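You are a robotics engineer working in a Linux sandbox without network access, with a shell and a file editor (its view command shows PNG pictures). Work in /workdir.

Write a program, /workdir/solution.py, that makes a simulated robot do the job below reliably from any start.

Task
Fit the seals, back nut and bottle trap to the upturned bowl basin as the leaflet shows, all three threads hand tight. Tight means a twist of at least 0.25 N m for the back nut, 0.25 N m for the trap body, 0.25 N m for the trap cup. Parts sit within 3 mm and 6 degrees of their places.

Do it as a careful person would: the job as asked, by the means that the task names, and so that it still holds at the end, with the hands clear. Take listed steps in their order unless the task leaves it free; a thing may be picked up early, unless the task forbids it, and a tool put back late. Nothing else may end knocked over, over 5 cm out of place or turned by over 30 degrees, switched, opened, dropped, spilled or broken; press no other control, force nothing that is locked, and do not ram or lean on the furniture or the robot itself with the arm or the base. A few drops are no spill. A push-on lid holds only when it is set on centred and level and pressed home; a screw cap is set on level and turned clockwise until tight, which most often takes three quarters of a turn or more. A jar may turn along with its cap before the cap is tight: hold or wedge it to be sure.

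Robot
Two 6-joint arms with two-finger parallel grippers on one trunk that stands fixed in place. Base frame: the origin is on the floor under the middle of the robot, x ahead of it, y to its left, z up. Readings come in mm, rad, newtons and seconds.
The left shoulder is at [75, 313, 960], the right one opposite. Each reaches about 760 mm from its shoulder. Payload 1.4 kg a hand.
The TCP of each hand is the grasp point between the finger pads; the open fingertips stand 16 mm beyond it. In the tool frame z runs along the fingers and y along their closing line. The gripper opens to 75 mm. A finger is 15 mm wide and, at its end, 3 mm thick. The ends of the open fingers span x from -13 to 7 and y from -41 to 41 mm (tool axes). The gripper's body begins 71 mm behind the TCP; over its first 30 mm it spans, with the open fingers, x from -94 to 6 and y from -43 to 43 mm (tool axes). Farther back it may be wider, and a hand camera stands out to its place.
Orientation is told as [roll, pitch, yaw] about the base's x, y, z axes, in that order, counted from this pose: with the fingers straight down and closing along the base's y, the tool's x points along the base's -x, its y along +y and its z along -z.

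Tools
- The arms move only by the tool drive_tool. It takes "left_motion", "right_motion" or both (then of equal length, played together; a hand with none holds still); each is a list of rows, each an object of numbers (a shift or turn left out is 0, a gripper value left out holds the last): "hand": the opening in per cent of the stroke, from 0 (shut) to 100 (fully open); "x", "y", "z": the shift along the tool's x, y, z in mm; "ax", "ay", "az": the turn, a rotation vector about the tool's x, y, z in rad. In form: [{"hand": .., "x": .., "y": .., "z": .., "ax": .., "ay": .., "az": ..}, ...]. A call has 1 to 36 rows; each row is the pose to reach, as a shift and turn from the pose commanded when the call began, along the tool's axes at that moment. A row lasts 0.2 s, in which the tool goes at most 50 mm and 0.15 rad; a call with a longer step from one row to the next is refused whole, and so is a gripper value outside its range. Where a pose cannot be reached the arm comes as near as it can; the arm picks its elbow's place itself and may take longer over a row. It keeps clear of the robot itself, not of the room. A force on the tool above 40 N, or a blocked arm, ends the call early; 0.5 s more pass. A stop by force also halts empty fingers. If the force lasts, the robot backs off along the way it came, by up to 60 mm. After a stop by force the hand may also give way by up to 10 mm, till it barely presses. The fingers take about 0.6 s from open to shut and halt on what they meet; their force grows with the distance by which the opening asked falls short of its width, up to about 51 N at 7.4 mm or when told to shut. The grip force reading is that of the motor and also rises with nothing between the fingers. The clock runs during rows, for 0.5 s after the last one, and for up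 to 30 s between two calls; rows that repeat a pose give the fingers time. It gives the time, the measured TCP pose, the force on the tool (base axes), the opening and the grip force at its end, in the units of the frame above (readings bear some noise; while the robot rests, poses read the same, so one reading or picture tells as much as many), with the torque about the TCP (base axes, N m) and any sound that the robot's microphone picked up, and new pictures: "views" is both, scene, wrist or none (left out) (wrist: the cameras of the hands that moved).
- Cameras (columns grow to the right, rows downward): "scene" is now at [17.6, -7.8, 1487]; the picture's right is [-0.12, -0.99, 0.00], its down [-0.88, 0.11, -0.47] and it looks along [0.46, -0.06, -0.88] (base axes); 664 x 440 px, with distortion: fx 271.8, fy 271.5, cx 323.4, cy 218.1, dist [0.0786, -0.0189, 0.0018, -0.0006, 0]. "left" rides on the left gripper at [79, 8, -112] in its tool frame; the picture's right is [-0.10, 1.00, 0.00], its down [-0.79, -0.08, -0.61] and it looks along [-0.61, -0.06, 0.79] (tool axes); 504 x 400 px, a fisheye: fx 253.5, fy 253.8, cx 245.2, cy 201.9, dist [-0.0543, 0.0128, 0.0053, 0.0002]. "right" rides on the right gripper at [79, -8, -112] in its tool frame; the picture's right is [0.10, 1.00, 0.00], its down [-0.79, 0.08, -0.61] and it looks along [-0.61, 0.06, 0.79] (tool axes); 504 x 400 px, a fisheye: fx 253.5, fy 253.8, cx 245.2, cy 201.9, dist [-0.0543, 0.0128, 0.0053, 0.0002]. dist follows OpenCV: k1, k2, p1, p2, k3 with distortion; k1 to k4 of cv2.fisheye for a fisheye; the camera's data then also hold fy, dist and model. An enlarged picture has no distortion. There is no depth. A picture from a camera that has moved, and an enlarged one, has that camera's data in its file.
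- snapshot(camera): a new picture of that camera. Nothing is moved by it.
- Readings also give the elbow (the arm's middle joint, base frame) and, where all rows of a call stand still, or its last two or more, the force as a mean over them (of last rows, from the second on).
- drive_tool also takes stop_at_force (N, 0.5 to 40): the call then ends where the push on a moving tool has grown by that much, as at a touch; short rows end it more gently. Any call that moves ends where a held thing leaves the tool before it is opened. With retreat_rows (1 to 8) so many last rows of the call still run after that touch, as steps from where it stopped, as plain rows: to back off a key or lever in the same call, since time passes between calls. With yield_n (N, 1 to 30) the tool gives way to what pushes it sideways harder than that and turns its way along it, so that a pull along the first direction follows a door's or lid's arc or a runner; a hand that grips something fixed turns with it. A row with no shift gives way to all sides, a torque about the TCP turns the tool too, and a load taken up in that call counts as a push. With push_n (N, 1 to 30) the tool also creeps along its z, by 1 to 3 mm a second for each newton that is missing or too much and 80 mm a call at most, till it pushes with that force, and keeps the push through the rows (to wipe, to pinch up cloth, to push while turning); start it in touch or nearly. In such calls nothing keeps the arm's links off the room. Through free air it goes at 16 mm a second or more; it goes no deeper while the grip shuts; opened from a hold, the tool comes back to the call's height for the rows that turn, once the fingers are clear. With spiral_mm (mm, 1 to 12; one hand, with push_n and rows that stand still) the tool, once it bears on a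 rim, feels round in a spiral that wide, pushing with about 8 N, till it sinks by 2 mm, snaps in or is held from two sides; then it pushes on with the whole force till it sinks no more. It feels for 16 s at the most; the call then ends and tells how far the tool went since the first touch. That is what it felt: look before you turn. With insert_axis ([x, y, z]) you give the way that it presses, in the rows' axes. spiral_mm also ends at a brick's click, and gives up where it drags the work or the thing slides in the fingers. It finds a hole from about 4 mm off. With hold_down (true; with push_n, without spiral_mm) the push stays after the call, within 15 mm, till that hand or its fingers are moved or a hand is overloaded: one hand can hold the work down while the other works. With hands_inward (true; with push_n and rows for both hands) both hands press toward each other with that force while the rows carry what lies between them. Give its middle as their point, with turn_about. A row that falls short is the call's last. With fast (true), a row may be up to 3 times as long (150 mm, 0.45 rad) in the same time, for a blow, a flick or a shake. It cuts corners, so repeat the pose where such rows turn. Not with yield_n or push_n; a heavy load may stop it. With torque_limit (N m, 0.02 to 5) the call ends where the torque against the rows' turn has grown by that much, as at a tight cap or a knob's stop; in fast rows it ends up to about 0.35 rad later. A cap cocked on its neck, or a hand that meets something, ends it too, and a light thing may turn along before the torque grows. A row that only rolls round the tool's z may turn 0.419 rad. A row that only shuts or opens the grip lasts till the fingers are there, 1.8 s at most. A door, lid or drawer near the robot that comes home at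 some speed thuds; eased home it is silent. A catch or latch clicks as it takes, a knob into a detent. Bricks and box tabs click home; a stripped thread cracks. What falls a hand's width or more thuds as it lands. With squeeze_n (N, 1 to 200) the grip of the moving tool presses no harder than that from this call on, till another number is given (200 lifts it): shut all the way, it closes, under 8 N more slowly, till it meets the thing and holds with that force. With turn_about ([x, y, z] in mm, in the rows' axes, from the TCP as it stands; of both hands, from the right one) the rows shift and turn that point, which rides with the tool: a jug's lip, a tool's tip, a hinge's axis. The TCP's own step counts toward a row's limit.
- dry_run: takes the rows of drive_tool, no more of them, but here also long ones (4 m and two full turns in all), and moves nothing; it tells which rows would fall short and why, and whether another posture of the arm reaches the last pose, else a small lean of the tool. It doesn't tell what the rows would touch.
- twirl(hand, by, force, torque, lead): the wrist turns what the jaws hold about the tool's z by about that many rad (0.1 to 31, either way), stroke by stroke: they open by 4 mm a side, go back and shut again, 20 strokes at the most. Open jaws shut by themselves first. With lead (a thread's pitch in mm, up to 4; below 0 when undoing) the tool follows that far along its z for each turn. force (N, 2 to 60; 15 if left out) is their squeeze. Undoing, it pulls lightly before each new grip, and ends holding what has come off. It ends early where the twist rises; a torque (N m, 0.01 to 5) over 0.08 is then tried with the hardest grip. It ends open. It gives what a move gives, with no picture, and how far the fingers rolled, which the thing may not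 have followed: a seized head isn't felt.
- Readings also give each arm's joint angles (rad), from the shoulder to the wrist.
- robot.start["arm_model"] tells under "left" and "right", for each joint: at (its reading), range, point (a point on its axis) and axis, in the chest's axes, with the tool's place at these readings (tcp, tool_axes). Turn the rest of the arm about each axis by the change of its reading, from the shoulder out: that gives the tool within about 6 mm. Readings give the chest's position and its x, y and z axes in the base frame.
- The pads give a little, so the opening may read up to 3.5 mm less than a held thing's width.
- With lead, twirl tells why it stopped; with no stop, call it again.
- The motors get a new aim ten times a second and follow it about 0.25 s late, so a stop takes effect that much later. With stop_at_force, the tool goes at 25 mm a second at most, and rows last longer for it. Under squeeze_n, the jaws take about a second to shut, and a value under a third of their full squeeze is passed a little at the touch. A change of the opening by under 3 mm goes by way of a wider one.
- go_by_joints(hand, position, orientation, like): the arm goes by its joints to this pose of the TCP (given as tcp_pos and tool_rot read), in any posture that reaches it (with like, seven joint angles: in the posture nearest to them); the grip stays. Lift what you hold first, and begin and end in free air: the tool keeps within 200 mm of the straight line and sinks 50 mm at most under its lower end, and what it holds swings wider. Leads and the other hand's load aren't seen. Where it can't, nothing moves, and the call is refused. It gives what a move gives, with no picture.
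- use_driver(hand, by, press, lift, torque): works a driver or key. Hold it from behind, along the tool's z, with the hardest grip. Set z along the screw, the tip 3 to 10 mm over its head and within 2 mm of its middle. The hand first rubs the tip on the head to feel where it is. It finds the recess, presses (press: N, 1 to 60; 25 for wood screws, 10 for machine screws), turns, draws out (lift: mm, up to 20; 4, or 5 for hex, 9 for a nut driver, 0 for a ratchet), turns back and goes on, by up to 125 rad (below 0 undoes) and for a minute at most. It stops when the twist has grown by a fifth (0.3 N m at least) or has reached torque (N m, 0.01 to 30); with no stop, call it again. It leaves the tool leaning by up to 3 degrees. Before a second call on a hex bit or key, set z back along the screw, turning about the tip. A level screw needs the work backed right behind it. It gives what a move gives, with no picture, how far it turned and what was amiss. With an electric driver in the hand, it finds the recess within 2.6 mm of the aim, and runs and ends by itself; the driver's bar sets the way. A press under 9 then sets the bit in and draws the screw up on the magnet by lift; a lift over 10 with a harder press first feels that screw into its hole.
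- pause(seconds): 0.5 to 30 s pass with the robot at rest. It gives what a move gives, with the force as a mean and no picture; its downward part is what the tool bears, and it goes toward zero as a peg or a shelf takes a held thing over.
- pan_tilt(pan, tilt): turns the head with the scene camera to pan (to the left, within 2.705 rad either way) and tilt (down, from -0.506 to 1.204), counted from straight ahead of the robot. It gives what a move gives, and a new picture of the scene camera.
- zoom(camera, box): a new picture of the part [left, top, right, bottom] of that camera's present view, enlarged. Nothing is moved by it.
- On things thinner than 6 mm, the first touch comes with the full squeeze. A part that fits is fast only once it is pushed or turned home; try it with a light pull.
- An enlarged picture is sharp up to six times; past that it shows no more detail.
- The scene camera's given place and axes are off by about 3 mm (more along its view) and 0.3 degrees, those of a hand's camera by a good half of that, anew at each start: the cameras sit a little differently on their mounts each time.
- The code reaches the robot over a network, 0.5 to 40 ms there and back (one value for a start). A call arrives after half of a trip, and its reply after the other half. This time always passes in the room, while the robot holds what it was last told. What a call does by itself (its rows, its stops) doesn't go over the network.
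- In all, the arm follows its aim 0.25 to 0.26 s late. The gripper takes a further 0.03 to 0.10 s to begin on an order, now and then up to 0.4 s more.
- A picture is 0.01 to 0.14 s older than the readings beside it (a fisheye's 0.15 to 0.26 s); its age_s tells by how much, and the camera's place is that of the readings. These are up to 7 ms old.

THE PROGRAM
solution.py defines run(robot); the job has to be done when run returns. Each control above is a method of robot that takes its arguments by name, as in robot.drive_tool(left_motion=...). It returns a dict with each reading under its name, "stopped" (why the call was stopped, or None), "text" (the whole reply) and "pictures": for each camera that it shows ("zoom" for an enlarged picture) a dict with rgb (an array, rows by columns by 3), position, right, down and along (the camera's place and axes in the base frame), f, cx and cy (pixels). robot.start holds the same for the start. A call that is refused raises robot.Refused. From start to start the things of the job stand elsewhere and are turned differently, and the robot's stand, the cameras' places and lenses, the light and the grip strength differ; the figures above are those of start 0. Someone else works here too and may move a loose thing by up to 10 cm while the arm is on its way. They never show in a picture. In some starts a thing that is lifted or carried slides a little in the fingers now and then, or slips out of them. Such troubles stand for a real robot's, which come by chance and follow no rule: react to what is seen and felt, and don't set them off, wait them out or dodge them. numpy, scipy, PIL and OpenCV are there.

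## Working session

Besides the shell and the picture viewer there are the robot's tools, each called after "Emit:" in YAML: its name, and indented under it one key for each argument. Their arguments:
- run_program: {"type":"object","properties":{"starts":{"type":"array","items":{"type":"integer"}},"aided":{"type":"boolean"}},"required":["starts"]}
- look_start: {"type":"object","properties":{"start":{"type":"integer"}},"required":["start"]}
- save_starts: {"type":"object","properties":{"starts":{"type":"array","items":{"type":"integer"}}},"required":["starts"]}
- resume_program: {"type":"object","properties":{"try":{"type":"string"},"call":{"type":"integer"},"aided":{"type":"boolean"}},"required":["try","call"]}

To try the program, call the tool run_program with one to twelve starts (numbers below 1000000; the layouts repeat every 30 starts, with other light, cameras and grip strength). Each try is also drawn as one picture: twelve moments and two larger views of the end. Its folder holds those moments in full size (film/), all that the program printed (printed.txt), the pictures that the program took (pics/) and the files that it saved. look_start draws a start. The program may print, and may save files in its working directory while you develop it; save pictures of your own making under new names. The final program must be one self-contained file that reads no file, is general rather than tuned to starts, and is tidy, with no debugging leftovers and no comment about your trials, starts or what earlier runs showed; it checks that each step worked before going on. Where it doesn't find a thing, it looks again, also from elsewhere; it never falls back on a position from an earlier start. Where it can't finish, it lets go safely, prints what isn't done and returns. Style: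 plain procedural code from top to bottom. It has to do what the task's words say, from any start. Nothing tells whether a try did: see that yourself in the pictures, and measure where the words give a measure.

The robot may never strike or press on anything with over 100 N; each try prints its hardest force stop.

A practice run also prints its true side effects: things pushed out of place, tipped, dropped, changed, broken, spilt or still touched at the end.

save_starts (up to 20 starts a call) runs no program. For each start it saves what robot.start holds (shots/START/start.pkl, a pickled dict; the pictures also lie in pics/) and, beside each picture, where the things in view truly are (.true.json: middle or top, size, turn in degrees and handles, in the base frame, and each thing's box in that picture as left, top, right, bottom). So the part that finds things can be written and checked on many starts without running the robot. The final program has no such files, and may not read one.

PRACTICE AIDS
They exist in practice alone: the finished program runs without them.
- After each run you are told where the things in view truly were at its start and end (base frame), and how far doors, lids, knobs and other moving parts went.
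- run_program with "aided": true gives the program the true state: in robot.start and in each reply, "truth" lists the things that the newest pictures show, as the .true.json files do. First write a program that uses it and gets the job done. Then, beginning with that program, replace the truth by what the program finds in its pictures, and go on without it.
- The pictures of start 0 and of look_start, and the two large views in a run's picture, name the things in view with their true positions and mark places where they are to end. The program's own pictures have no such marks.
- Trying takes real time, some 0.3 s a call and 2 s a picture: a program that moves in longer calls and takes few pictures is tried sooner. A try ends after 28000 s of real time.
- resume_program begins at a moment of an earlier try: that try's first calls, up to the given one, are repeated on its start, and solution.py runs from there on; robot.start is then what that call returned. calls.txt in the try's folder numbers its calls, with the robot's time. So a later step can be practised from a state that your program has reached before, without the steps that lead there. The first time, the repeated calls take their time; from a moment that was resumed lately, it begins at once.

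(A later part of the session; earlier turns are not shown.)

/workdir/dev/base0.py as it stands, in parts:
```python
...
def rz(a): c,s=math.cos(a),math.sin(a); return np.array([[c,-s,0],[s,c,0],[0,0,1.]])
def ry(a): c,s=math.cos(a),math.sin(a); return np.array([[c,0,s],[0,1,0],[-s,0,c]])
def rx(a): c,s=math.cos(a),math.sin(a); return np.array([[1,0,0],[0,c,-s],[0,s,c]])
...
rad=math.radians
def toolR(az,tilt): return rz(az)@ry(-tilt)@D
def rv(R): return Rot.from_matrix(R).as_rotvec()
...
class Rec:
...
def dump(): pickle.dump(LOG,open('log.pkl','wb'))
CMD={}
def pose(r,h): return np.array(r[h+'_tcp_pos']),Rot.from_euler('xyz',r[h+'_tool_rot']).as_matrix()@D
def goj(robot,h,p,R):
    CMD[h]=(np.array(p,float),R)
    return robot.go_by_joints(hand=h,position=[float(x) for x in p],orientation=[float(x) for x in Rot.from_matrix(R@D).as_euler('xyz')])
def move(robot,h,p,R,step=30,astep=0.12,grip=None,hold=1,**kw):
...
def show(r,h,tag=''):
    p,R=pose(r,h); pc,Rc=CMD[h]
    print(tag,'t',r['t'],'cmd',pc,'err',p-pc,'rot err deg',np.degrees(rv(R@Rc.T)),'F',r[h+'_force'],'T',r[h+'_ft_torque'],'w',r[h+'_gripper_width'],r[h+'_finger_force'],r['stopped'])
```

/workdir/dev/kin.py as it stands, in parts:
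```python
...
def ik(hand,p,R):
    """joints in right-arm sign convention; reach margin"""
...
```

```bash
cd /workdir/dev; cat > an.py <<'EOF'
import pickle, numpy as np, sys, glob, cv2
from PIL import Image
from kin import *
from scipy.spatial.transform import Rotation as Rot
np.set_printoptions(precision=2,suppress=True,linewidth=200)
def load(n):
    f=glob.glob(f'/workdir/runs/{int(n):03d}_*/log.pkl')[0]
    return pickle.load(open(f,'rb'))
def sheet(ims,out,c=3,scale=1):
    w=max(i.shape[1] for i in ims);h=max(i.shape[0] for i in ims)
    S=np.zeros((h*((len(ims)+c-1)//c),w*c,3),np.uint8)
    for k,i in enumerate(ims): S[h*(k//c):h*(k//c)+i.shape[0],w*(k%c):w*(k%c)+i.shape[1]]=i
    if scale!=1: S=cv2.resize(S,None,fx=scale,fy=scale,interpolation=cv2.INTER_AREA)
    Image.fromarray(S).save('/workdir/pics/'+out)
def jq(r,h):
    q=np.delete(np.array(r[h+'_joint angles']),2)
    if h=='left': q=q*[-1,1,1,1,-1,-1]+[0,0,0,0,np.pi,0]
    return q
EOF
python3 - <<'EOF'
from an import *
L=load(4)
for n,k,r,x in L[1:]:
    if n in('drive_tool','go_by_joints'):
        h=k.get('hand') or ('left' if 'left_motion' in k else 'right')
        q,_=ik(h,*x['cmd'][h])
        print(n[:5],h,np.degrees(q).round(0),np.degrees(jq(r,h)-q),round(x['wall'],1), r[h+'_force'])
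    else: pass
print([round(x['wall'],1) for n,k,r,x in L[1:] if n=='zoom'])
ims=[r['pictures']['left']['rgb'] for n,k,r,x in L if n=='drive_tool' and 'left' in r.get('pictures',{})]
z=[r['pictures']['zoom']['rgb'] for n,k,r,x in L if n=='zoom']
print([i.shape for i in z])
sheet([ims[0],ims[1],ims[3],z[0],z[1],z[3]],'a.png')
sheet(z[-2:],'b.png',2)
EOF
```

```text
go_by right [-19.   9. 113.  58.  90. -19.] [-0.2  -0.04 -1.    3.53  0.18 -2.32] 1.0 [-0.8, 0.3, 1.5]
go_by left [-15.  29.  86.  65.  90. -15.] [-0.19 -0.79  1.16  0.51  0.27  3.42] 1.2 [-5.7, 1.1, -1.3]
drive left [-16.  45.  72.  62.  90. -16.] [ 0.73 -0.91  0.7   0.4   0.39  1.02] 2.4 [-7.7, 3.1, -0.8]
drive left [-16.  49.  77.  54.  90. -16.] [ 0.62 -0.38 -1.83  1.32  0.39  0.85] 2.9 [1.3, -0.2, 2.4]
drive left [-18.  33. 105.  22.  84. -17.] [ 0.54  1.74 -0.93  1.53  0.69  0.76] 2.7 [6.1, -1.4, -1.0]
drive left [-21.  26. 123.  -2.  78. -17.] [ 0.54  1.45 -0.87  1.57  0.89  0.26] 2.6 [6.0, -0.4, -2.6]
drive left [-25.  30. 108.  26.  59. -61.] [ 0.46 -1.06  1.1  -1.22  0.68  1.36] 3.3 [-4.7, 2.8, 0.2]
drive left [-14.  23. 121.   4. 105.  22.] [-0.62  0.38  0.93 -1.1  -0.99 -1.17] 3.9 [-3.3, -0.8, -2.1]
drive left [-20.  48.  77.  55.  90.  20.] [ 0.42 -1.52  1.59 -1.48  0.79  0.76] 2.9 [-7.8, 3.5, -0.3]
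drive left [-12.  42.  88.  50.  90. -72.] [-0.44  1.61 -0.54  0.44  0.27  1.18] 4.1 [6.2, -2.3, -1.0]
drive left [ -4.  54.  75.  63. 112. -61.] [-0.39 -1.13  0.72 -0.77 -1.21 -1.01] 3.2 [-6.5, -0.5, 1.0]
drive left [-16.  45.  72.  62.  90. -16.] [ 0.33  1.9  -1.07  1.03  0.68 -1.04] 3.4 [8.7, -2.2, -1.3]
drive left [ 19.   9. 113.  58.  90.  19.] [-0.6   0.65 -0.6  -0.26 -0.18 -1.29] 1.9 [5.0, 1.4, 0.7]
go_by right [ 22.   8. 105.  35.  36. -51.] [-0.03  1.2   0.93  1.82  3.8   2.87] 1.8 [-0.6, 1.3, -1.8]
drive right [ 22.   8. 105.  35.  36. -51.] [0.09 1.15 0.93 0.79 0.82 0.47] 2.8 [-0.5, 0.9, -2.7]
go_by right [ 22.   8. 105.  35.  36. -51.] [0.09 1.15 0.93 0.79 0.82 0.47] 0.7 [-0.7, -0.2, -2.1]
drive right [ 22.   8. 105.  35.  36. -51.] [0.09 1.15 0.82 0.5  0.82 0.47] 3.1 [0.0, -0.8, -2.7]
[1.6, 1.6, 1.8, 1.6, 2.1, 2.0, 1.6, 1.8, 1.6, 1.8, 1.8, 2.4]
[(504, 504, 3), (504, 504, 3), (504, 504, 3), (504, 504, 3), (504, 504, 3), (504, 504, 3), (504, 504, 3), (504, 504, 3), (504, 504, 3), (504, 504, 3), (441, 664, 3), (441, 664, 3)]
```

View /workdir/pics/a.png

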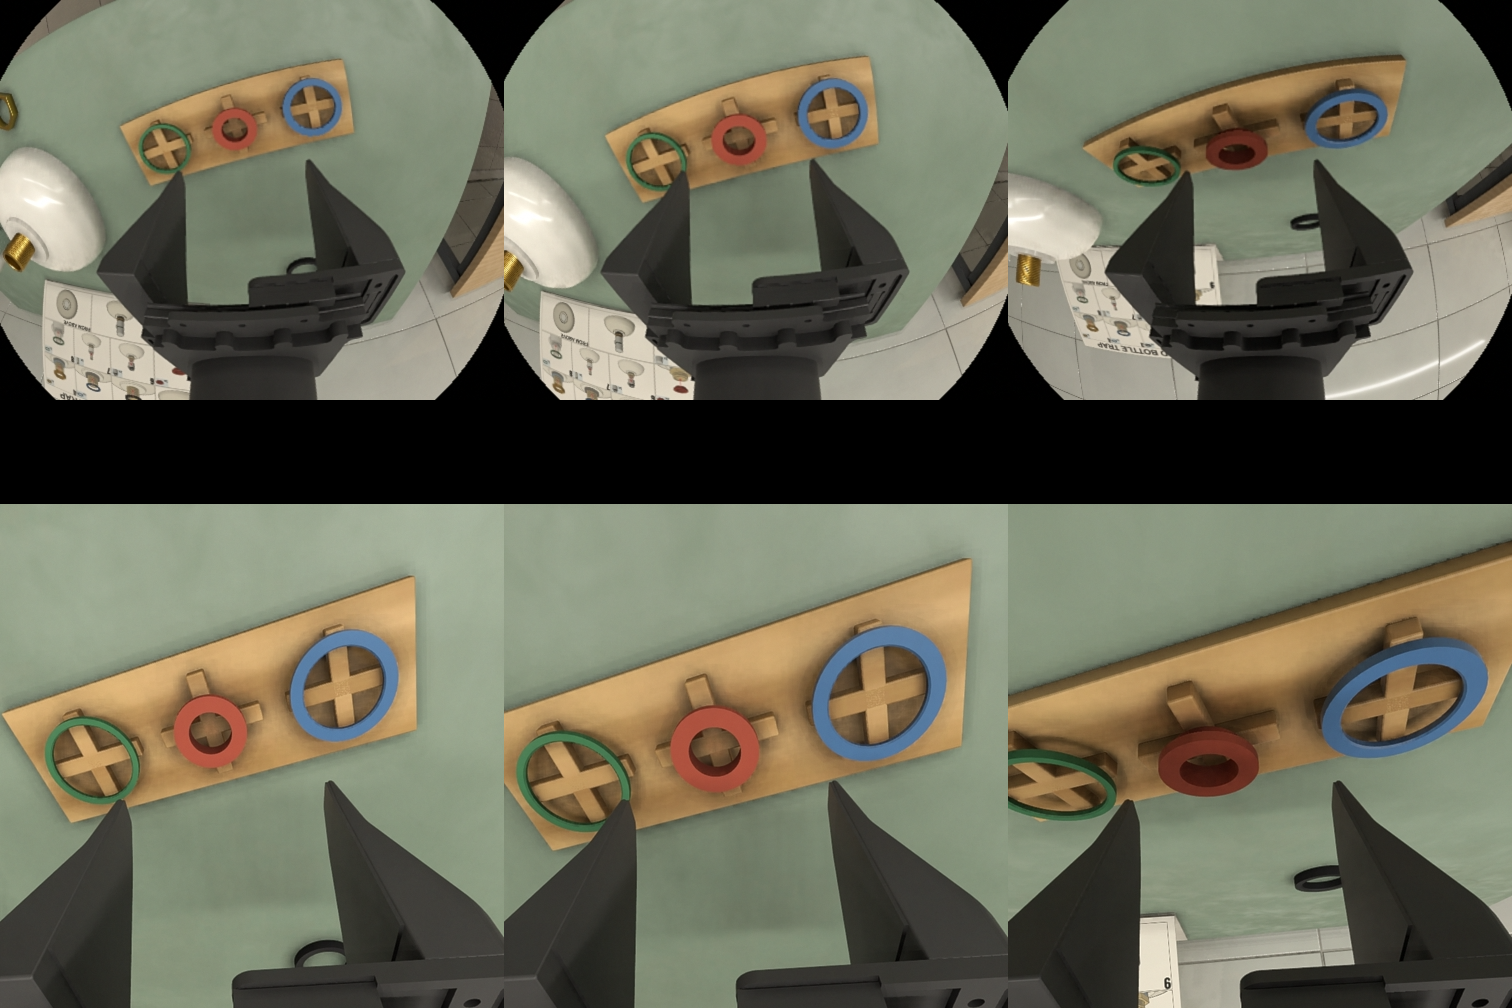

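View /workdir/pics/b.png

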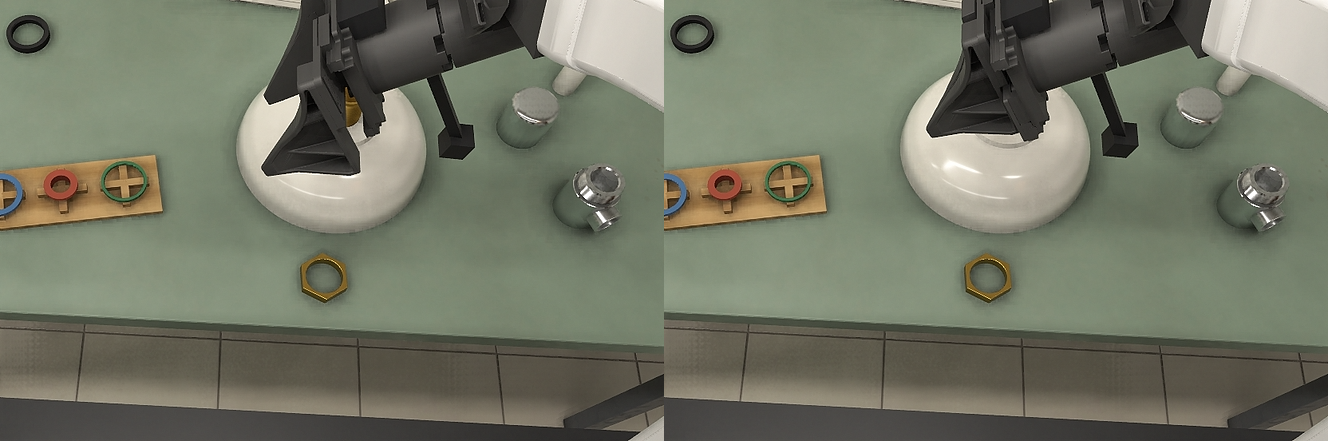

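```bash
cd /workdir/dev; cat > vis0.py <<'EOF'
import numpy as np, cv2, json
from PIL import Image
from scipy.spatial.transform import Rotation as Rot
from scipy.optimize import least_squares
from scipy.ndimage import map_coordinates
def loadpic(path):
    c=json.load(open(path+'.json')); c={k:(np.array(v) if isinstance(v,list) else v) for k,v in c.items()}
    c['rgb']=np.array(Image.open(path+'.png').convert('RGB')); return c
def camR(c):
    R=np.array([c['right'],c['down'],c['along']],float).T
    u,s,v=np.linalg.svd(R); return u@v
def proj(c,P):
    q=(np.atleast_2d(P)-c['position'])@camR(c)
    x,y=q[:,0]/q[:,2],q[:,1]/q[:,2]
    m=c.get('model')
    if m=='fisheye':
        r=np.hypot(q[:,0],q[:,1])+1e-9; th=np.arctan2(r,q[:,2]); k=c['dist']; t2=th*th
        s=th*(1+t2*(k[0]+t2*(k[1]+t2*(k[2]+t2*k[3]))))/r; x,y=q[:,0]*s,q[:,1]*s
    elif m=='radial':
        k=c['dist']; r2=x*x+y*y; g=1+r2*(k[0]+r2*(k[1]+r2*k[4]))
        x,y=x*g+2*k[2]*x*y+k[3]*(r2+2*x*x),y*g+k[2]*(r2+2*y*y)+2*k[3]*x*y
    return np.c_[c['f']*x+c['cx'],c.get('fy',c['f'])*y+c['cy']]
def circ(r,z,n=120,a0=0,a1=2*np.pi):
    a=np.linspace(a0,a1,n); return np.c_[r*np.cos(a),r*np.sin(a),np.full(n,z)]
def draw(c,curves,box=None,s=2):
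    im=cv2.resize(c['rgb'],None,fx=s,fy=s,interpolation=cv2.INTER_CUBIC)
    for P in curves:
        for u in proj(c,P): 
            if np.isfinite(u).all() and abs(u).max()<5000: cv2.circle(im,tuple(int(round(v)) for v in (u+0.5)*s-0.5),1,(255,0,255),-1)
    return im if box is None else im[box[1]*s:box[3]*s,box[0]*s:box[2]*s]
EOF
cat base0.py > ../solution.py; sed -n '/^def camR/,/^def circ/p' vis0.py | head -n -1 >> ../solution.py; cat >> ../solution.py <<'EOF'
def run(robot):
    robot=Rec(robot)
    try: main(robot)
    finally: dump()
def zoomat(robot,camera,cam,P,rad_mm):
    u=proj(cam,P)[0]; d=np.linalg.norm(P-cam['position']); w=rad_mm/d*cam['f']
    H,W=cam['rgb'].shape[:2]
    return robot.zoom(camera=camera,box=[float(max(0,u[0]-w)),float(max(0,u[1]-w)),float(min(W,u[0]+w)),float(min(H,u[1]+w))])
def main(robot):
    T={t['name']:np.array(t['centre']) for t in robot.start['truth']}
    T['bowl basin']=np.array([535,-150,820.])
    for h in ['left','right']: CMD[h]=pose(robot.start,h)
    cam=robot.start['pictures']['scene']
    for n in T:
        robot.tag=n; zoomat(robot,'scene',cam,T[n],45)
    def look(h,n,p,az,tilt,rr=55,hold=2):
        robot.tag=n
        r=move(robot,h,p,toolR(rad(az),rad(tilt)),views='wrist',hold=hold); show(r,h,n)
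        zoomat(robot,h,r['pictures'][h],T[n],rr)
    look('left','cup seal',T['cup seal']+[0,0,50],0,30)
    look('left','stepped washer',T['stepped washer']+[0,0,50],0,30,35)
    look('left','stepped washer',T['stepped washer']+[0,0,70],0,55,35)
    look('left','slip washer',T['slip washer']+[0,0,50],0,30)
    look('left','thick seal',T['thick seal']+[-30,0,60],0,38)
    move(robot,'left',[300,400,900],toolR(0,0))
    look('right','trap body',T['trap body']+[-20,0,100],0,0)
    look('right','trap body',T['trap body']+[-40,0,80],0,35)
    look('right','trap cup',T['trap cup']+[-40,0,90],0,35)
    look('right','dip tube',T['dip tube']+[-40,0,90],0,35)
    move(robot,'right',[450,-250,950],toolR(0,rad(20)))
    look('right','bowl basin',T['bowl basin']+[-20,0,80],10,10)
    look('right','bowl basin',T['bowl basin']+[-20,0,70],10,35)
    look('right','bowl basin',T['bowl basin']+[-20,0,60],10,60,80)
    move(robot,'right',[355,-138,900],toolR(0,0))
    look('right','back nut',T['back nut']+[-20,0,70],0,0)
    # tracking tests in joint space
EOF
```

```text
(no output)
```

Emit:
run_program:
  starts: [1]
  aided: true

```text
start 1: the program ran to its end; ended at 36 s after 39 calls; force stops 0; side effects: none; picture: runs/005_start1/film.png
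truly, at the start (base frame, mm): thick seal middle [693.0, 251.0, 729.0], turned 141.0 degrees; slip washer middle [438.0, 249.0, 742.0], turned -80.0 degrees; stepped washer middle [451.0, 175.0, 745.0], turned -80.0 degrees; dip tube middle [648.0, -455.0, 756.0], turned -11.0 degrees; cup seal middle [464.0, 102.0, 742.0], turned -80.0 degrees; back nut middle [355.0, -138.0, 731.0], turned -86.0 degrees; trap body middle [461.0, -448.0, 758.0], turned 115.0 degrees; trap cup middle [578.0, -390.0, 751.0], turned -117.0 degrees; washer board middle [451.0, 175.0, 732.0], turned -80.0 degrees
truly, at the end (base frame, mm): thick seal middle [693.0, 251.0, 729.0], turned 141.0 degrees; slip washer middle [438.0, 249.0, 742.0], turned -80.0 degrees; stepped washer middle [451.0, 175.0, 745.0], turned -80.0 degrees; dip tube middle [648.0, -455.0, 756.0], turned -11.0 degrees; cup seal middle [464.0, 102.0, 742.0], turned -80.0 degrees; back nut middle [355.0, -138.0, 731.0], turned -86.0 degrees; trap body middle [364.0, -468.0, 758.0], turned 114.0 degrees; trap cup middle [578.0, -390.0, 751.0], turned -117.0 degrees; bowl basin middle [535.0, -150.0, 782.0], turned -90.0 degrees; washer board middle [451.0, 175.0, 732.0], turned -80.0 degrees
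cup seal t 4.3 cmd [464. 102. 792.] err [-6.8  6.8  0.7] rot err deg [ 0.3  0.8 -0.6] F [-5.1, 3.6, 0.9] T [0.04, 0.05, -0.07] w 75.1 0.1 None
stepped washer t 5.8 cmd [451. 175. 795.] err [-0.1 -0.5 -7.6] rot err deg [0.6 1.1 0.5] F [5.2, -3.1, -2.5] T [0.01, 0.05, 0.07] w 75.1 0.1 None
stepped washer t 7.6 cmd [451. 175. 815.] err [-0.6  1.8 -8.7] rot err deg [-0.4  1.7  0.5] F [5.2, -0.8, -2.7] T [-0.05, 0.11, -0.02] w 75.1 0.1 None
slip washer t 9.4 cmd [438. 249. 792.] err [-0.7 -2.6  5. ] rot err deg [ 0.  -1.1  0.5] F [-5.2, 1.0, 1.4] T [-0.02, -0.11, 0.08] w 75.1 0.0 None
thick seal t 11.9 cmd [663. 251. 789.] err [ 1.2 -3.9 10.8] rot err deg [-0.2 -1.3  0.2] F [-10.1, 0.1, 0.7] T [-0.03, -0.07, 0.05] w 75.1 0.1 None
trap body t 18.0 cmd [ 441. -448.  858.] err [-4.4 -2.3  4.4] rot err deg [-0.2  0.2  0.4] F [-8.0, 3.2, -1.3] T [-0.01, 0.06, 0.05] w 74.9 0.1 None
trap body t 20.1 cmd [ 421. -448.  838.] err [-1.6  2.5 -6.4] rot err deg [ 0.3  1.7 -0.6] F [5.2, -1.7, -2.2] T [0.0, 0.09, -0.11] w 74.9 0.1 None
trap cup t 22.1 cmd [ 538. -390.  841.] err [-0.1 -0.7  6.6] rot err deg [-0.2 -0.9  0.6] F [-7.0, 1.5, -0.3] T [-0.01, -0.06, 0.06] w 74.9 0.0 None
dip tube t 23.9 cmd [ 608. -455.  846.] err [0.4 1.  8.9] rot err deg [-0.6 -0.8 -0.6] F [-10.5, 3.9, -0.9] T [-0.05, -0.05, -0.06] w 74.9 0.0 None
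bowl basin t 28.6 cmd [ 515. -150.  900.] err [-0.8 -2.4  6.2] rot err deg [-0.  -0.9  0.3] F [-11.0, -3.3, -2.7] T [-0.02, -0.1, 0.07] w 74.9 0.0 None
bowl basin t 30.3 cmd [ 515. -150.  890.] err [-1.2 -2.2 -8.8] rot err deg [0.1 1.9 0.1] F [7.3, 1.4, -0.9] T [0.01, 0.1, 0.03] w 74.9 0.0 None
bowl basin t 32.1 cmd [ 515. -150.  880.] err [-0.2 -1.  -9.1] rot err deg [ 0.2  1.8 -0.3] F [4.9, 1.9, -1.7] T [0.07, 0.12, 0.04] w 74.9 0.1 None
back nut t 36.4 cmd [ 335. -138.  801.] err [ 3.2 -2.9  8.4] rot err deg [-0.2 -0.9  0.2] F [0.2, -0.3, 2.4] T [-0.09, 0.0, 0.06] w 74.9 0.2 None
```

```bash
cd /workdir/dev; python3 - <<'EOF'
from an import *
L=load(5)
z=[r['pictures']['zoom']['rgb'] for n,k,r,x in L if n=='zoom']
print([(x['tag'],r['pictures']['zoom']['rgb'].shape,r['pictures']['zoom']['f'],r['text'][:5]) for n,k,r,x in L if n=='zoom'])
sheet(z[10:22],'a.png',4,0.9)
EOF
```

```text
[('thick seal', (441, 664, 3), 3963.9, '16.63'), ('slip washer', (441, 664, 3), 3963.9, '16.63'), ('stepped washer', (441, 664, 3), 3963.9, '16.63'), ('dip tube', (441, 664, 3), 3963.9, '16.63'), ('cup seal', (441, 664, 3), 3963.9, '16.63'), ('back nut', (441, 664, 3), 3963.9, '16.63'), ('trap body', (441, 664, 3), 3963.9, '16.63'), ('trap cup', (441, 664, 3), 3963.9, '16.63'), ('washer board', (441, 664, 3), 3963.9, '16.63'), ('bowl basin', (441, 664, 3), 3963.9, '16.63'), ('cup seal', (504, 504, 3), 633.0, '2.50 '), ('stepped washer', (504, 504, 3), 1006.9, '3.97 '), ('stepped washer', (504, 504, 3), 797.2, '3.14 '), ('slip washer', (504, 504, 3), 597.5, '2.36 '), ('thick seal', (504, 504, 3), 696.6, '2.75 '), ('trap body', (504, 504, 3), 997.3, '3.93 '), ('trap body', (504, 504, 3), 807.4, '3.19 '), ('trap cup', (504, 504, 3), 770.0, '3.04 '), ('dip tube', (504, 504, 3), 767.5, '3.03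 '), ('bowl basin', (504, 504, 3), 864.7, '3.41 '), ('bowl basin', (504, 504, 3), 700.7, '2.76 '), ('bowl basin', (504, 504, 3), 331.7, '1.31 '), ('back nut', (504, 504, 3), 873.5, '3.45 ')]
```

View /workdir/pics/a.png

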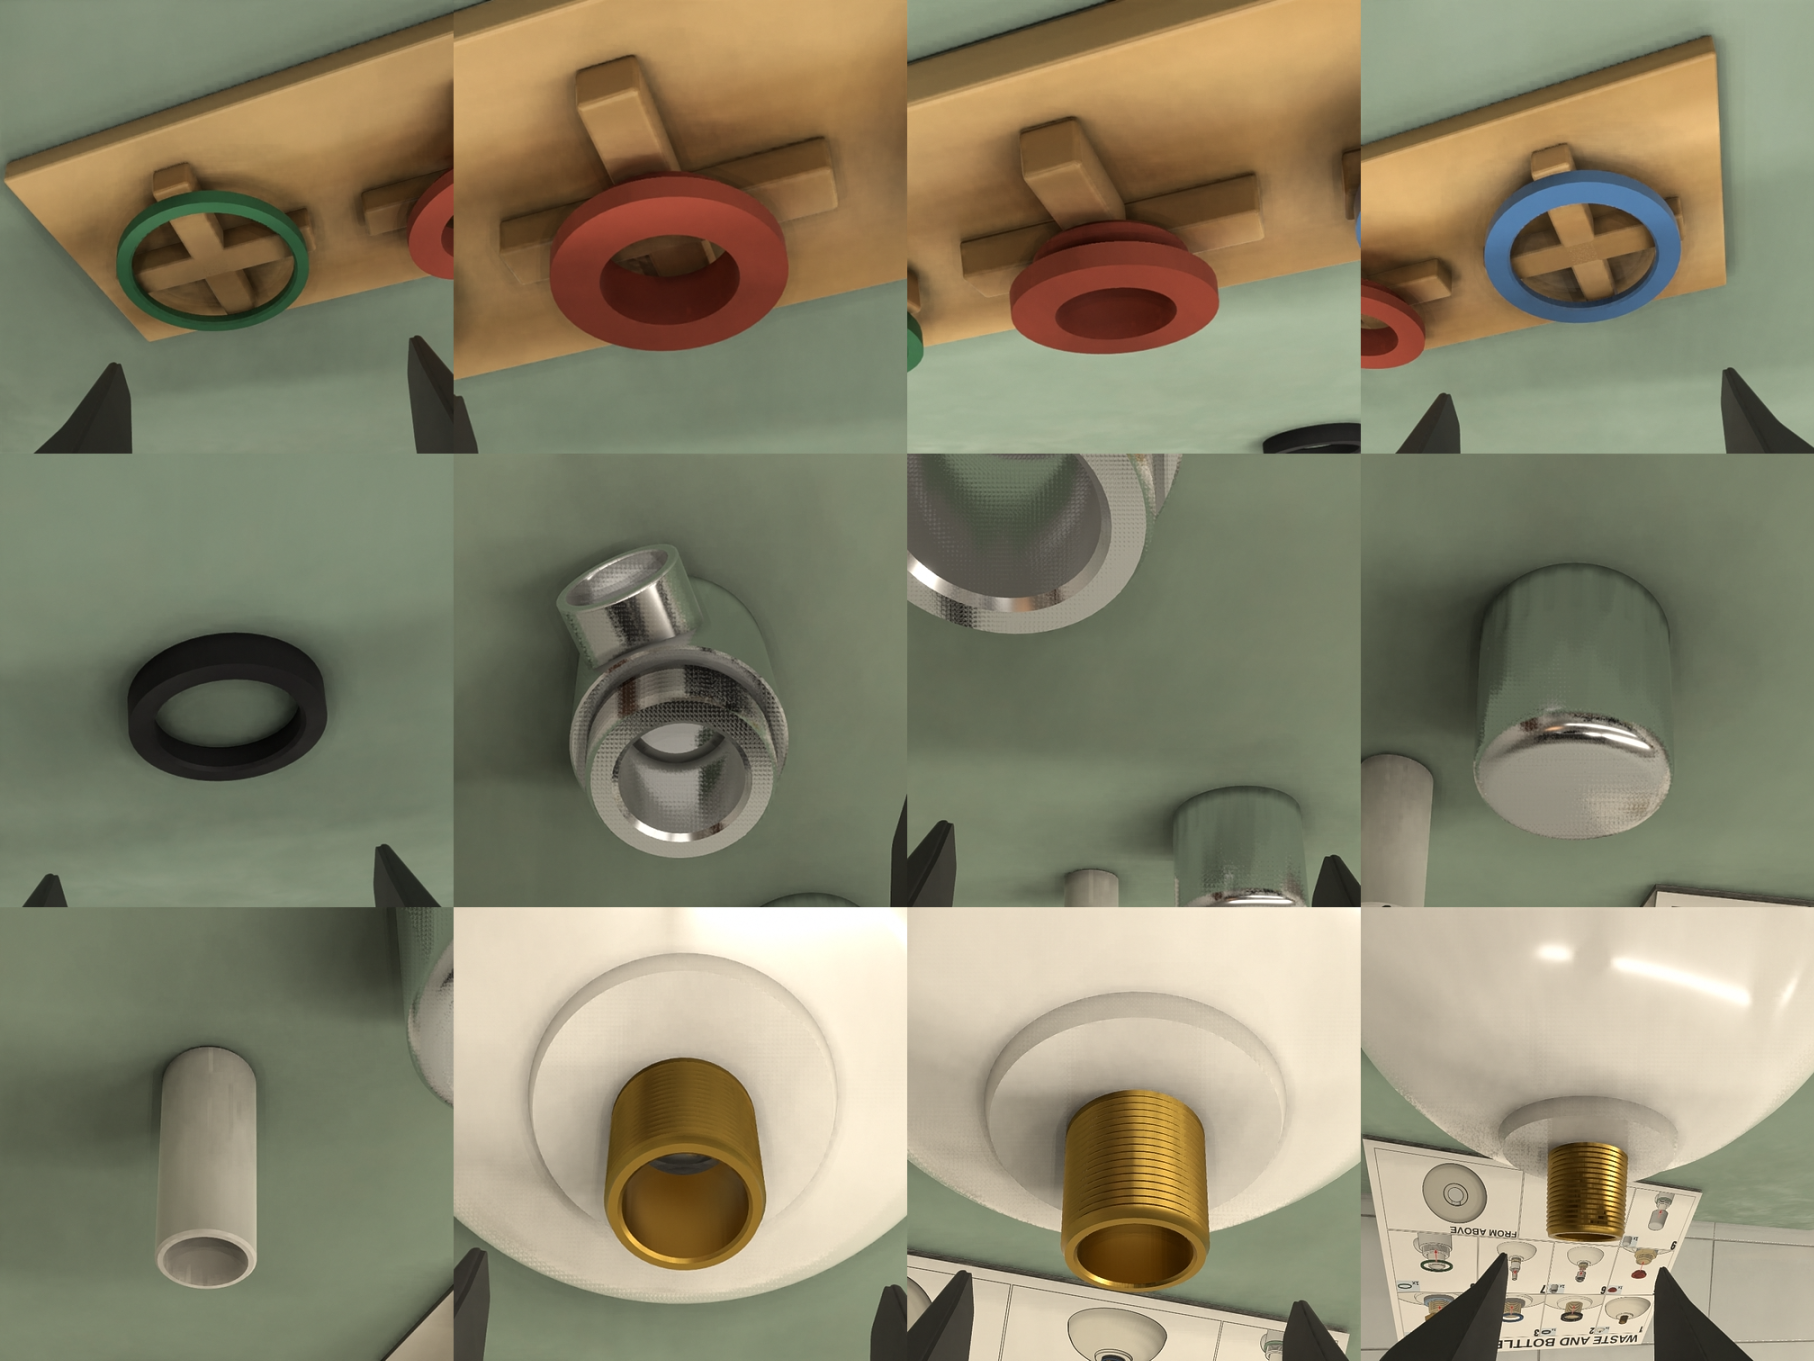

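```bash
cd /workdir/dev; cat > meas.py <<'EOF'
from an import *
from vis0 import *
# free-form measuring: fit pose + dimensions of listed circle arcs
def grad(c,s=1.0):
    im=np.log(c['rgb'].astype(np.float32)+12); im=cv2.GaussianBlur(im,(0,0),s)
    m=im.mean(2,keepdims=True); im=m+2*(im-m)
    return im
def samp(im,u):
    return cv2.remap(im,u[...,0].astype(np.float32),u[...,1].astype(np.float32),cv2.INTER_CUBIC,borderMode=cv2.BORDER_REPLICATE)
def curve(c,pose,spec,dims):
    p,R=pose; e=R.T@(c['position']-p); a0=np.arctan2(e[1],e[0]); out=[];tan=[]
    g=lambda v: dims[v] if isinstance(v,str) else v
    for s in spec:
        if s[0]=='c':
            _,r,z,lo,hi=s; a=a0+np.radians(np.linspace(lo,hi,int((hi-lo)/4)))
            P=np.c_[g(r)*np.cos(a),g(r)*np.sin(a),np.full(len(a),g(z))]; T=np.c_[-np.sin(a),np.cos(a),0*a]
        else:
            _,r,z0,z1=s; d=np.arccos(min(1,g(r)/np.hypot(e[0],e[1]))); z=np.linspace(g(z0),g(z1),16)[2:-2]
            P=np.vstack([np.c_[np.full(12,g(r)*np.cos(a0+k*d)),np.full(12,g(r)*np.sin(a0+k*d)),z] for k in(-1,1)]); T=np.tile([0,0,1.],(24,1))
        out.append(P);tan.append(T)
    return np.vstack(out)@R.T+p,np.vstack(tan)@R.T
def fit(c,p0,spec,dims,free=(),coarse=60,tilt=True):
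    im=grad(c); dims=dict(dims)
    def un(x):
        d=dict(dims); d.update(zip(free,x[5:])); return (x[:3],Rot.from_rotvec([x[3],x[4],0]).as_matrix()),d
    def uv(x):
        pose,d=un(x); P,T=curve(c,pose,spec,d); u=proj(c,P); t=proj(c,P+0.1*T)-u; t/=np.linalg.norm(t,axis=1)[:,None]; return u,np.c_[-t[:,1],t[:,0]]
    x=np.r_[p0,0,0,[dims[k] for k in free]].astype(float)
    if coarse:
        im3=grad(c,2.5); gx=cv2.Sobel(im3,-1,1,0);gy=cv2.Sobel(im3,-1,0,1); best=(-1,)
        v=x[:3]-c['position']; dist=np.linalg.norm(v); Rc=camR(c)
        for sc in np.arange(0.9,1.11,0.025):
            xx=x.copy(); xx[:3]=c['position']+v*sc; u,n=uv(xx); u=u[::3];n=n[::3]
            sh=np.stack(np.meshgrid(np.arange(-coarse,coarse+1,3),np.arange(-coarse,coarse+1,3)),-1).reshape(-1,1,2)
            U=u[None]+sh; s=np.minimum(np.linalg.norm(samp(gx,U)*n[:,:1]+samp(gy,U)*n[:,1:],axis=2),0.4)**.5
            s=s.mean(1);k=s.argmax()
            if s[k]>best[0]: best=(s[k],xx[:3]+Rc[:,:2]@sh[k,0]*((xx[:3]-c['position'])@Rc[:,2])/c['f'])
        x[:3]=best[1]
    for w in [8,6,5,4,3,3,2,2,2]:
        u,n=uv(x); o=np.arange(-w-1,w+1.01,0.25); pr=samp(im,u[:,None]+n[:,None]*o[:,None])
        g=np.linalg.norm(pr[:,4:]-pr[:,:-4],axis=2); o=o[2:-2]; k=(g*np.exp(-(o/w)**2/2)).argmax(1)
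        for _ in range(4):
            k=np.clip(k,1,len(o)-2); i=np.arange(len(k)); k=k+(g[i,k+1]>g[i,k])*1-(g[i,k-1]>g[i,k])*1
        k=np.clip(k,1,len(o)-2)
        wt=np.minimum(g[i,k]/0.05,1)*(k>1)*(k<len(o)-2); tg=u+n*o[k][:,None]
        f=lambda y: np.r_[wt*((uv(y)[0]-tg)*n).sum(1),y[3:5]*(1 if tilt else 1e5),(y[5:]-x[5:])*0.3]
        s=least_squares(f,x,loss='soft_l1' if w>3 else 'cauchy',f_scale=0.5,x_scale=[1,1,1,.02,.02]+[1]*len(free)); x=s.x
    pose,d=un(x); return x,pose,d,np.median(abs(s.fun)),curve(c,pose,spec,d)[0]
def ring(bot=70): return [('c','ro','h',0,360),('c','ri','h',0,360),('c','ro',0,-bot,bot)]
if __name__=='__main__':
    L=load(5); T={t['name']:np.array(t['centre'],float) for t in L[0][2]['truth']}; T['bowl basin']=np.array([535,-150,0.])
    Z=[(x['tag'],r['pictures']['zoom']) for n,k,r,x in L if n=='zoom']
    S={'cup seal':(740,ring(),dict(ro=27.5,ri=23.5,h=4),('ri','h')),
       'slip washer':(740,ring(),dict(ro=28.5,ri=22,h=4),('ri','h')),
       'thick seal':(725,[('c','ro','h',90,270),('c','ri','h',-60,60),('c','ro',0,-70,70),('c','ri',0,130,230)],dict(ro=28.5,ri=22,h=9),('ri','h')),
       'stepped washer':(740,[('c','ro',11,0,360),('c','ri',11,0,360),('c','ro','h',-70,70)],dict(ro=20.5,ri=12,h=7),('ri','h')),
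       'dip tube':(725,[('c','ro','h',0,360),('c','ri','h',0,360),('c','ro',0,-70,70),('s','ro',0,'h')],dict(ro=14.5,ri=12.5,h=62),('ri','h')),
       'trap cup':(725,[('c','rt','h',100,260),('c','ro',0,-70,70),('s','ro',0,48)],dict(ro=28.5,rt=27,h=52),('rt','h')),
       'bowl basin':(0,[('c','rb','zb',-90,90),('c','rb','zc',-60,60),('c','ro','zb',-70,70),('s','ro','zb',837),('c','rt',839,110,250),('c','ri',838,0,360)],dict(ro=20.9,rb=44,zb=793,zc=787,rt=19.5,ri=16.5),('rb','zb','zc','rt','ri')),
       }
    ims=[]
    for i,(n,c) in enumerate(Z):
        if n not in S: continue
        z0,spec,dims,free=S[n]; p0=np.r_[T[n][:2],z0]
        if n=='bowl basin':
            spec=[tuple(v-839 if (isinstance(v,(int,float)) and v>700) else v for v in s) for s in spec]; dims={k:(v-839 if v>700 else v) for k,v in dims.items()}; p0[2]=839
        x,pose,d,res,P=fit(c,p0,spec,dims,free,tilt=i>=10)
        print(i,n,'dp',x[:3]-p0,'tilt',np.degrees(x[3:5]),{k:round(float(v),2) for k,v in d.items()},round(res,2))
        if i>=10: ims.append(draw(c,[P],s=1))
    sheet(ims,'a.png',5,0.8)
EOF
python3 meas.py
```

```text
0 thick seal dp [ 2.89 -1.01  1.68] tilt [ 0. -0.] {'ro': 28.5, 'ri': 22.28, 'h': 8.88} 0.24
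1 slip washer dp [ 1.22 -1.42  3.9 ] tilt [ 0. -0.] {'ro': 28.5, 'ri': 21.26, 'h': 3.33} 0.49
2 stepped washer dp [ 6.52  0.91 -4.8 ] tilt [-0. -0.] {'ro': 20.5, 'ri': 12.06, 'h': 7.0} 0.22
3 dip tube dp [ 8.46 -6.81 -4.85] tilt [ 0. -0.] {'ro': 14.5, 'ri': 11.46, 'h': 60.98} 0.24
4 cup seal dp [-0.68 -2.25  7.26] tilt [-0. -0.] {'ro': 27.5, 'ri': 23.43, 'h': 3.27} 0.3
7 trap cup dp [ 2.04 -1.97  1.27] tilt [ 0. -0.] {'ro': 28.5, 'rt': 26.19, 'h': 49.7} 0.24
9 bowl basin dp [ 7.71 -3.36 -5.33] tilt [-0. -0.] {'ro': 20.9, 'rb': 43.56, 'zb': -40.26, 'zc': -49.64, 'rt': 19.85, 'ri': 16.44} 0.2
10 cup seal dp [-0.07 -6.76  2.23] tilt [-1.22 -1.68] {'ro': 27.5, 'ri': 22.98, 'h': 2.43} 0.25
11 stepped washer dp [ 3.48 -2.98 -1.81] tilt [-0.96 -0.7 ] {'ro': 20.5, 'ri': 12.09, 'h': 6.96} 0.05
12 stepped washer dp [ 5.06 -6.2   1.16] tilt [-1.26 -1.06] {'ro': 20.5, 'ri': 12.1, 'h': 6.93} 0.2
13 slip washer dp [-3.67 -1.23  1.07] tilt [-0.8  -3.21] {'ro': 28.5, 'ri': 20.96, 'h': 0.02} 0.23
14 thick seal dp [ 0.09  0.33 -0.64] tilt [-0.4  -0.79] {'ro': 28.5, 'ri': 22.25, 'h': 8.65} 0.11
17 trap cup dp [ 0.38 -4.47  0.42] tilt [-3.27  0.51] {'ro': 28.5, 'rt': 26.5, 'h': 50.09} 0.26
18 dip tube dp [ 18.97  -8.37 -21.06] tilt [-3.69  2.08] {'ro': 14.5, 'ri': 14.49, 'h': 69.53} 0.25
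19 bowl basin dp [1.75 2.04 0.52] tilt [-1.66 -1.67] {'ro': 20.9, 'rb': 43.37, 'zb': -40.36, 'zc': -52.5, 'rt': 19.72, 'ri': 16.35} 0.21
20 bowl basin dp [7.35 3.58 5.42] tilt [-2.12 -2.1 ] {'ro': 20.9, 'rb': 43.47, 'zb': -40.47, 'zc': -49.24, 'rt': 19.77, 'ri': 16.31} 0.23
21 bowl basin dp [6.8  3.33 7.82] tilt [-2.3  -0.38] {'ro': 20.9, 'rb': 44.65, 'zb': -41.88, 'zc': -49.37, 'rt': 16.32, 'ri': 15.95} 0.22
```

View /workdir/pics/a.png

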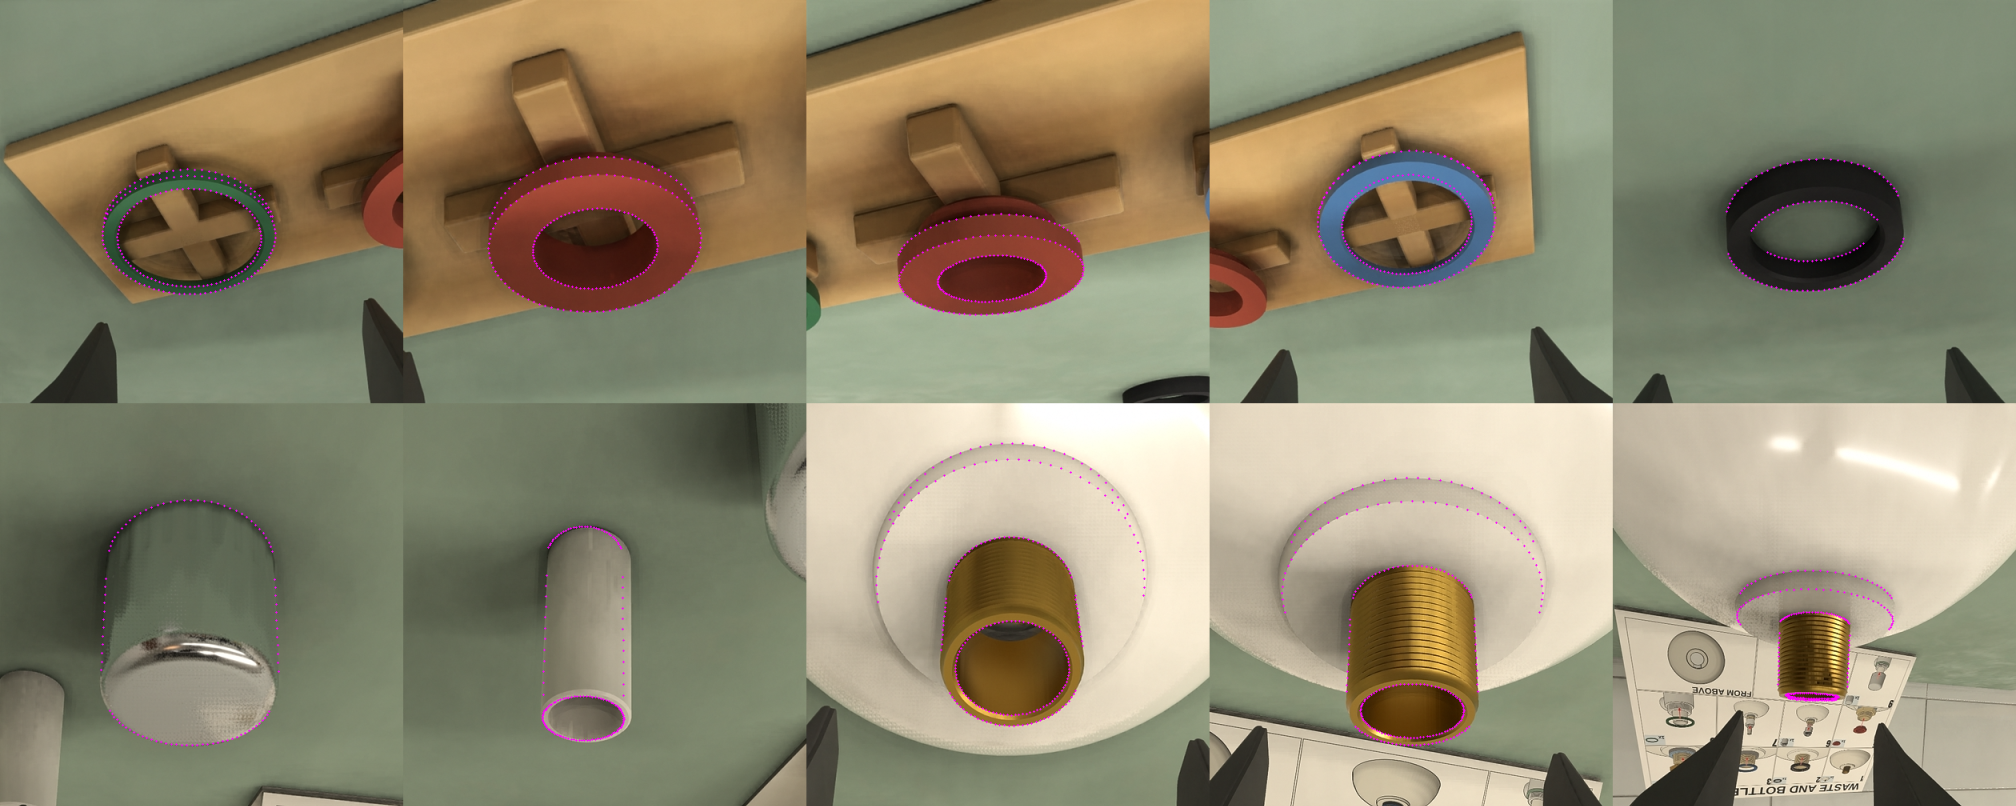

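```bash
cd /workdir/dev; cat > base1.py <<'EOF'
BASE={'left':np.array([60.,300.,960.]),'right':np.array([60.,-300.,960.])}
L1=264.;L2=math.hypot(245,60);A2=math.atan2(60,245)
def ik(hand,p,R):
    w=p-44.*R[:,0]-166.3*R[:,2]-BASE[hand]
    q1=math.atan2(w[1],w[0]); r=math.hypot(w[0],w[1])
    M=rz(-q1)@R@D
    b=-math.asin(np.clip(M[1,2],-1,1)); a=math.atan2(M[0,2],M[2,2]); c=math.atan2(M[1,0],M[1,1])
    x=r+74*math.sin(a)-20; z=w[2]+74*math.cos(a)
    d=math.hypot(x,z); marg=L1+L2-d
    d=min(d,L1+L2-1e-6); d=max(d,13)
    inner=math.acos((L1*L1+L2*L2-d*d)/(2*L1*L2))
    el=math.atan2(z,x)+math.acos((L1*L1+d*d-L2*L2)/(2*L1*d))
    q2=math.pi/2-el; q3=inner-A2
    return np.array([q1,q2,math.pi-q3,a-q2+q3,math.pi/2-b,-c]),marg
def fk(hand,q):
    R=rz(q[0]); p=BASE[hand]+R@[20,0,0]
    R=R@ry(q[1]); p=p+R@[0,0,264.]
    R=R@ry(q[2]-math.pi/2); p=p+R@[245.,0,60]
    R=R@ry(q[3]-math.pi/2); p=p+R@[0,0,-74.]
    R=R@rx(math.pi/2-q[4])@rz(-q[5])@D
    return p+R@[44.,0,166.3],R
def jq(r,h):
    q=np.delete(np.array(r[h+'_joint angles']),2)
    if h=='left': q=q*[-1,1,1,1,-1,-1]+[0,0,0,0,np.pi,0]
    return q
def sendq(robot,h,qs,**kw):
    p0,R0=CMD[h]; rows=[]
    for q in qs:
        p,R=fk(h,q); rows.append(dict(zip(['x','y','z','ax','ay','az'],[float(x) for x in np.r_[R0.T@(p-p0),rv(R0.T@R)]])))
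    CMD[h]=(p,R)
    return robot.drive_tool(**{h+'_motion':rows},**kw)
EOF
python3 - <<'EOF'
exec(open('base0.py').read()); exec(open('base1.py').read())
q=np.array([.3,.5,1.2,.6,1.3,.4]); p,R=fk('right',q); print(ik('right',p,R)[0]-q, np.abs(ik('right',p,R)[0]-q).max())
EOF
```

```text
[-0.  0.  0. -0. -0. -0.] 7.771561172376096e-16
```

```bash
cd /workdir/dev; cat base0.py base1.py > ../solution.py; cat >> ../solution.py <<'EOF'
def run(robot):
    robot=Rec(robot)
    try: main(robot)
    finally: dump()
def main(robot):
    h='right'
    for k in ['left','right']: CMD[k]=pose(robot.start,k)
    goj(robot,h,[450,-200,950],toolR(0,rad(20)))
    for p,az,tilt in [([535,-150,900],10,30),([400,-350,850],-40,0)]:
        r=move(robot,h,p,toolR(rad(az),rad(tilt)))
        q0=ik(h,*CMD[h])[0]
        def go(tag,ds):
            robot.tag=tag
            return sendq(robot,h,[q0+np.radians(d) for d in ds])
        sg=np.array([1,1,-1,-1,1,1.])
        go('pre',[-3*sg,-3*sg])
        for a in [-2,-1,-0.5,0,0,0.1,0.2,0.3,0.4,0.6,0.8,1.0,1.0,0.5,0,-0.5,-1,-1.5,-2,-2.2,-2.4,-2.4]:
            go(f'step {a}',[a*sg])
        robot.tag='pause'; robot.pause(seconds=5)
        dd=np.array([0.5,1.3,0.95,0.7,0.7,0.7])
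        for amp,rep in [(2.0,1),(2.0,2),(-2.0,2),(3,1),(-3,1)]:
            n=12
            go(f'dither {amp} {rep}',[dd*sg*np.sign(amp)*(-1)**i*(abs(amp)+(0.7-abs(amp))*i/(n-1)) for i in range(n) for _ in range(rep)]+[0*sg])
    print(robot.dry_run(right_motion=[dict(x=-50),dict(x=-500)])['text'])
    print(robot.dry_run(right_motion=[dict(x=0)])['text'])
EOF
```

```text
(no output)
```

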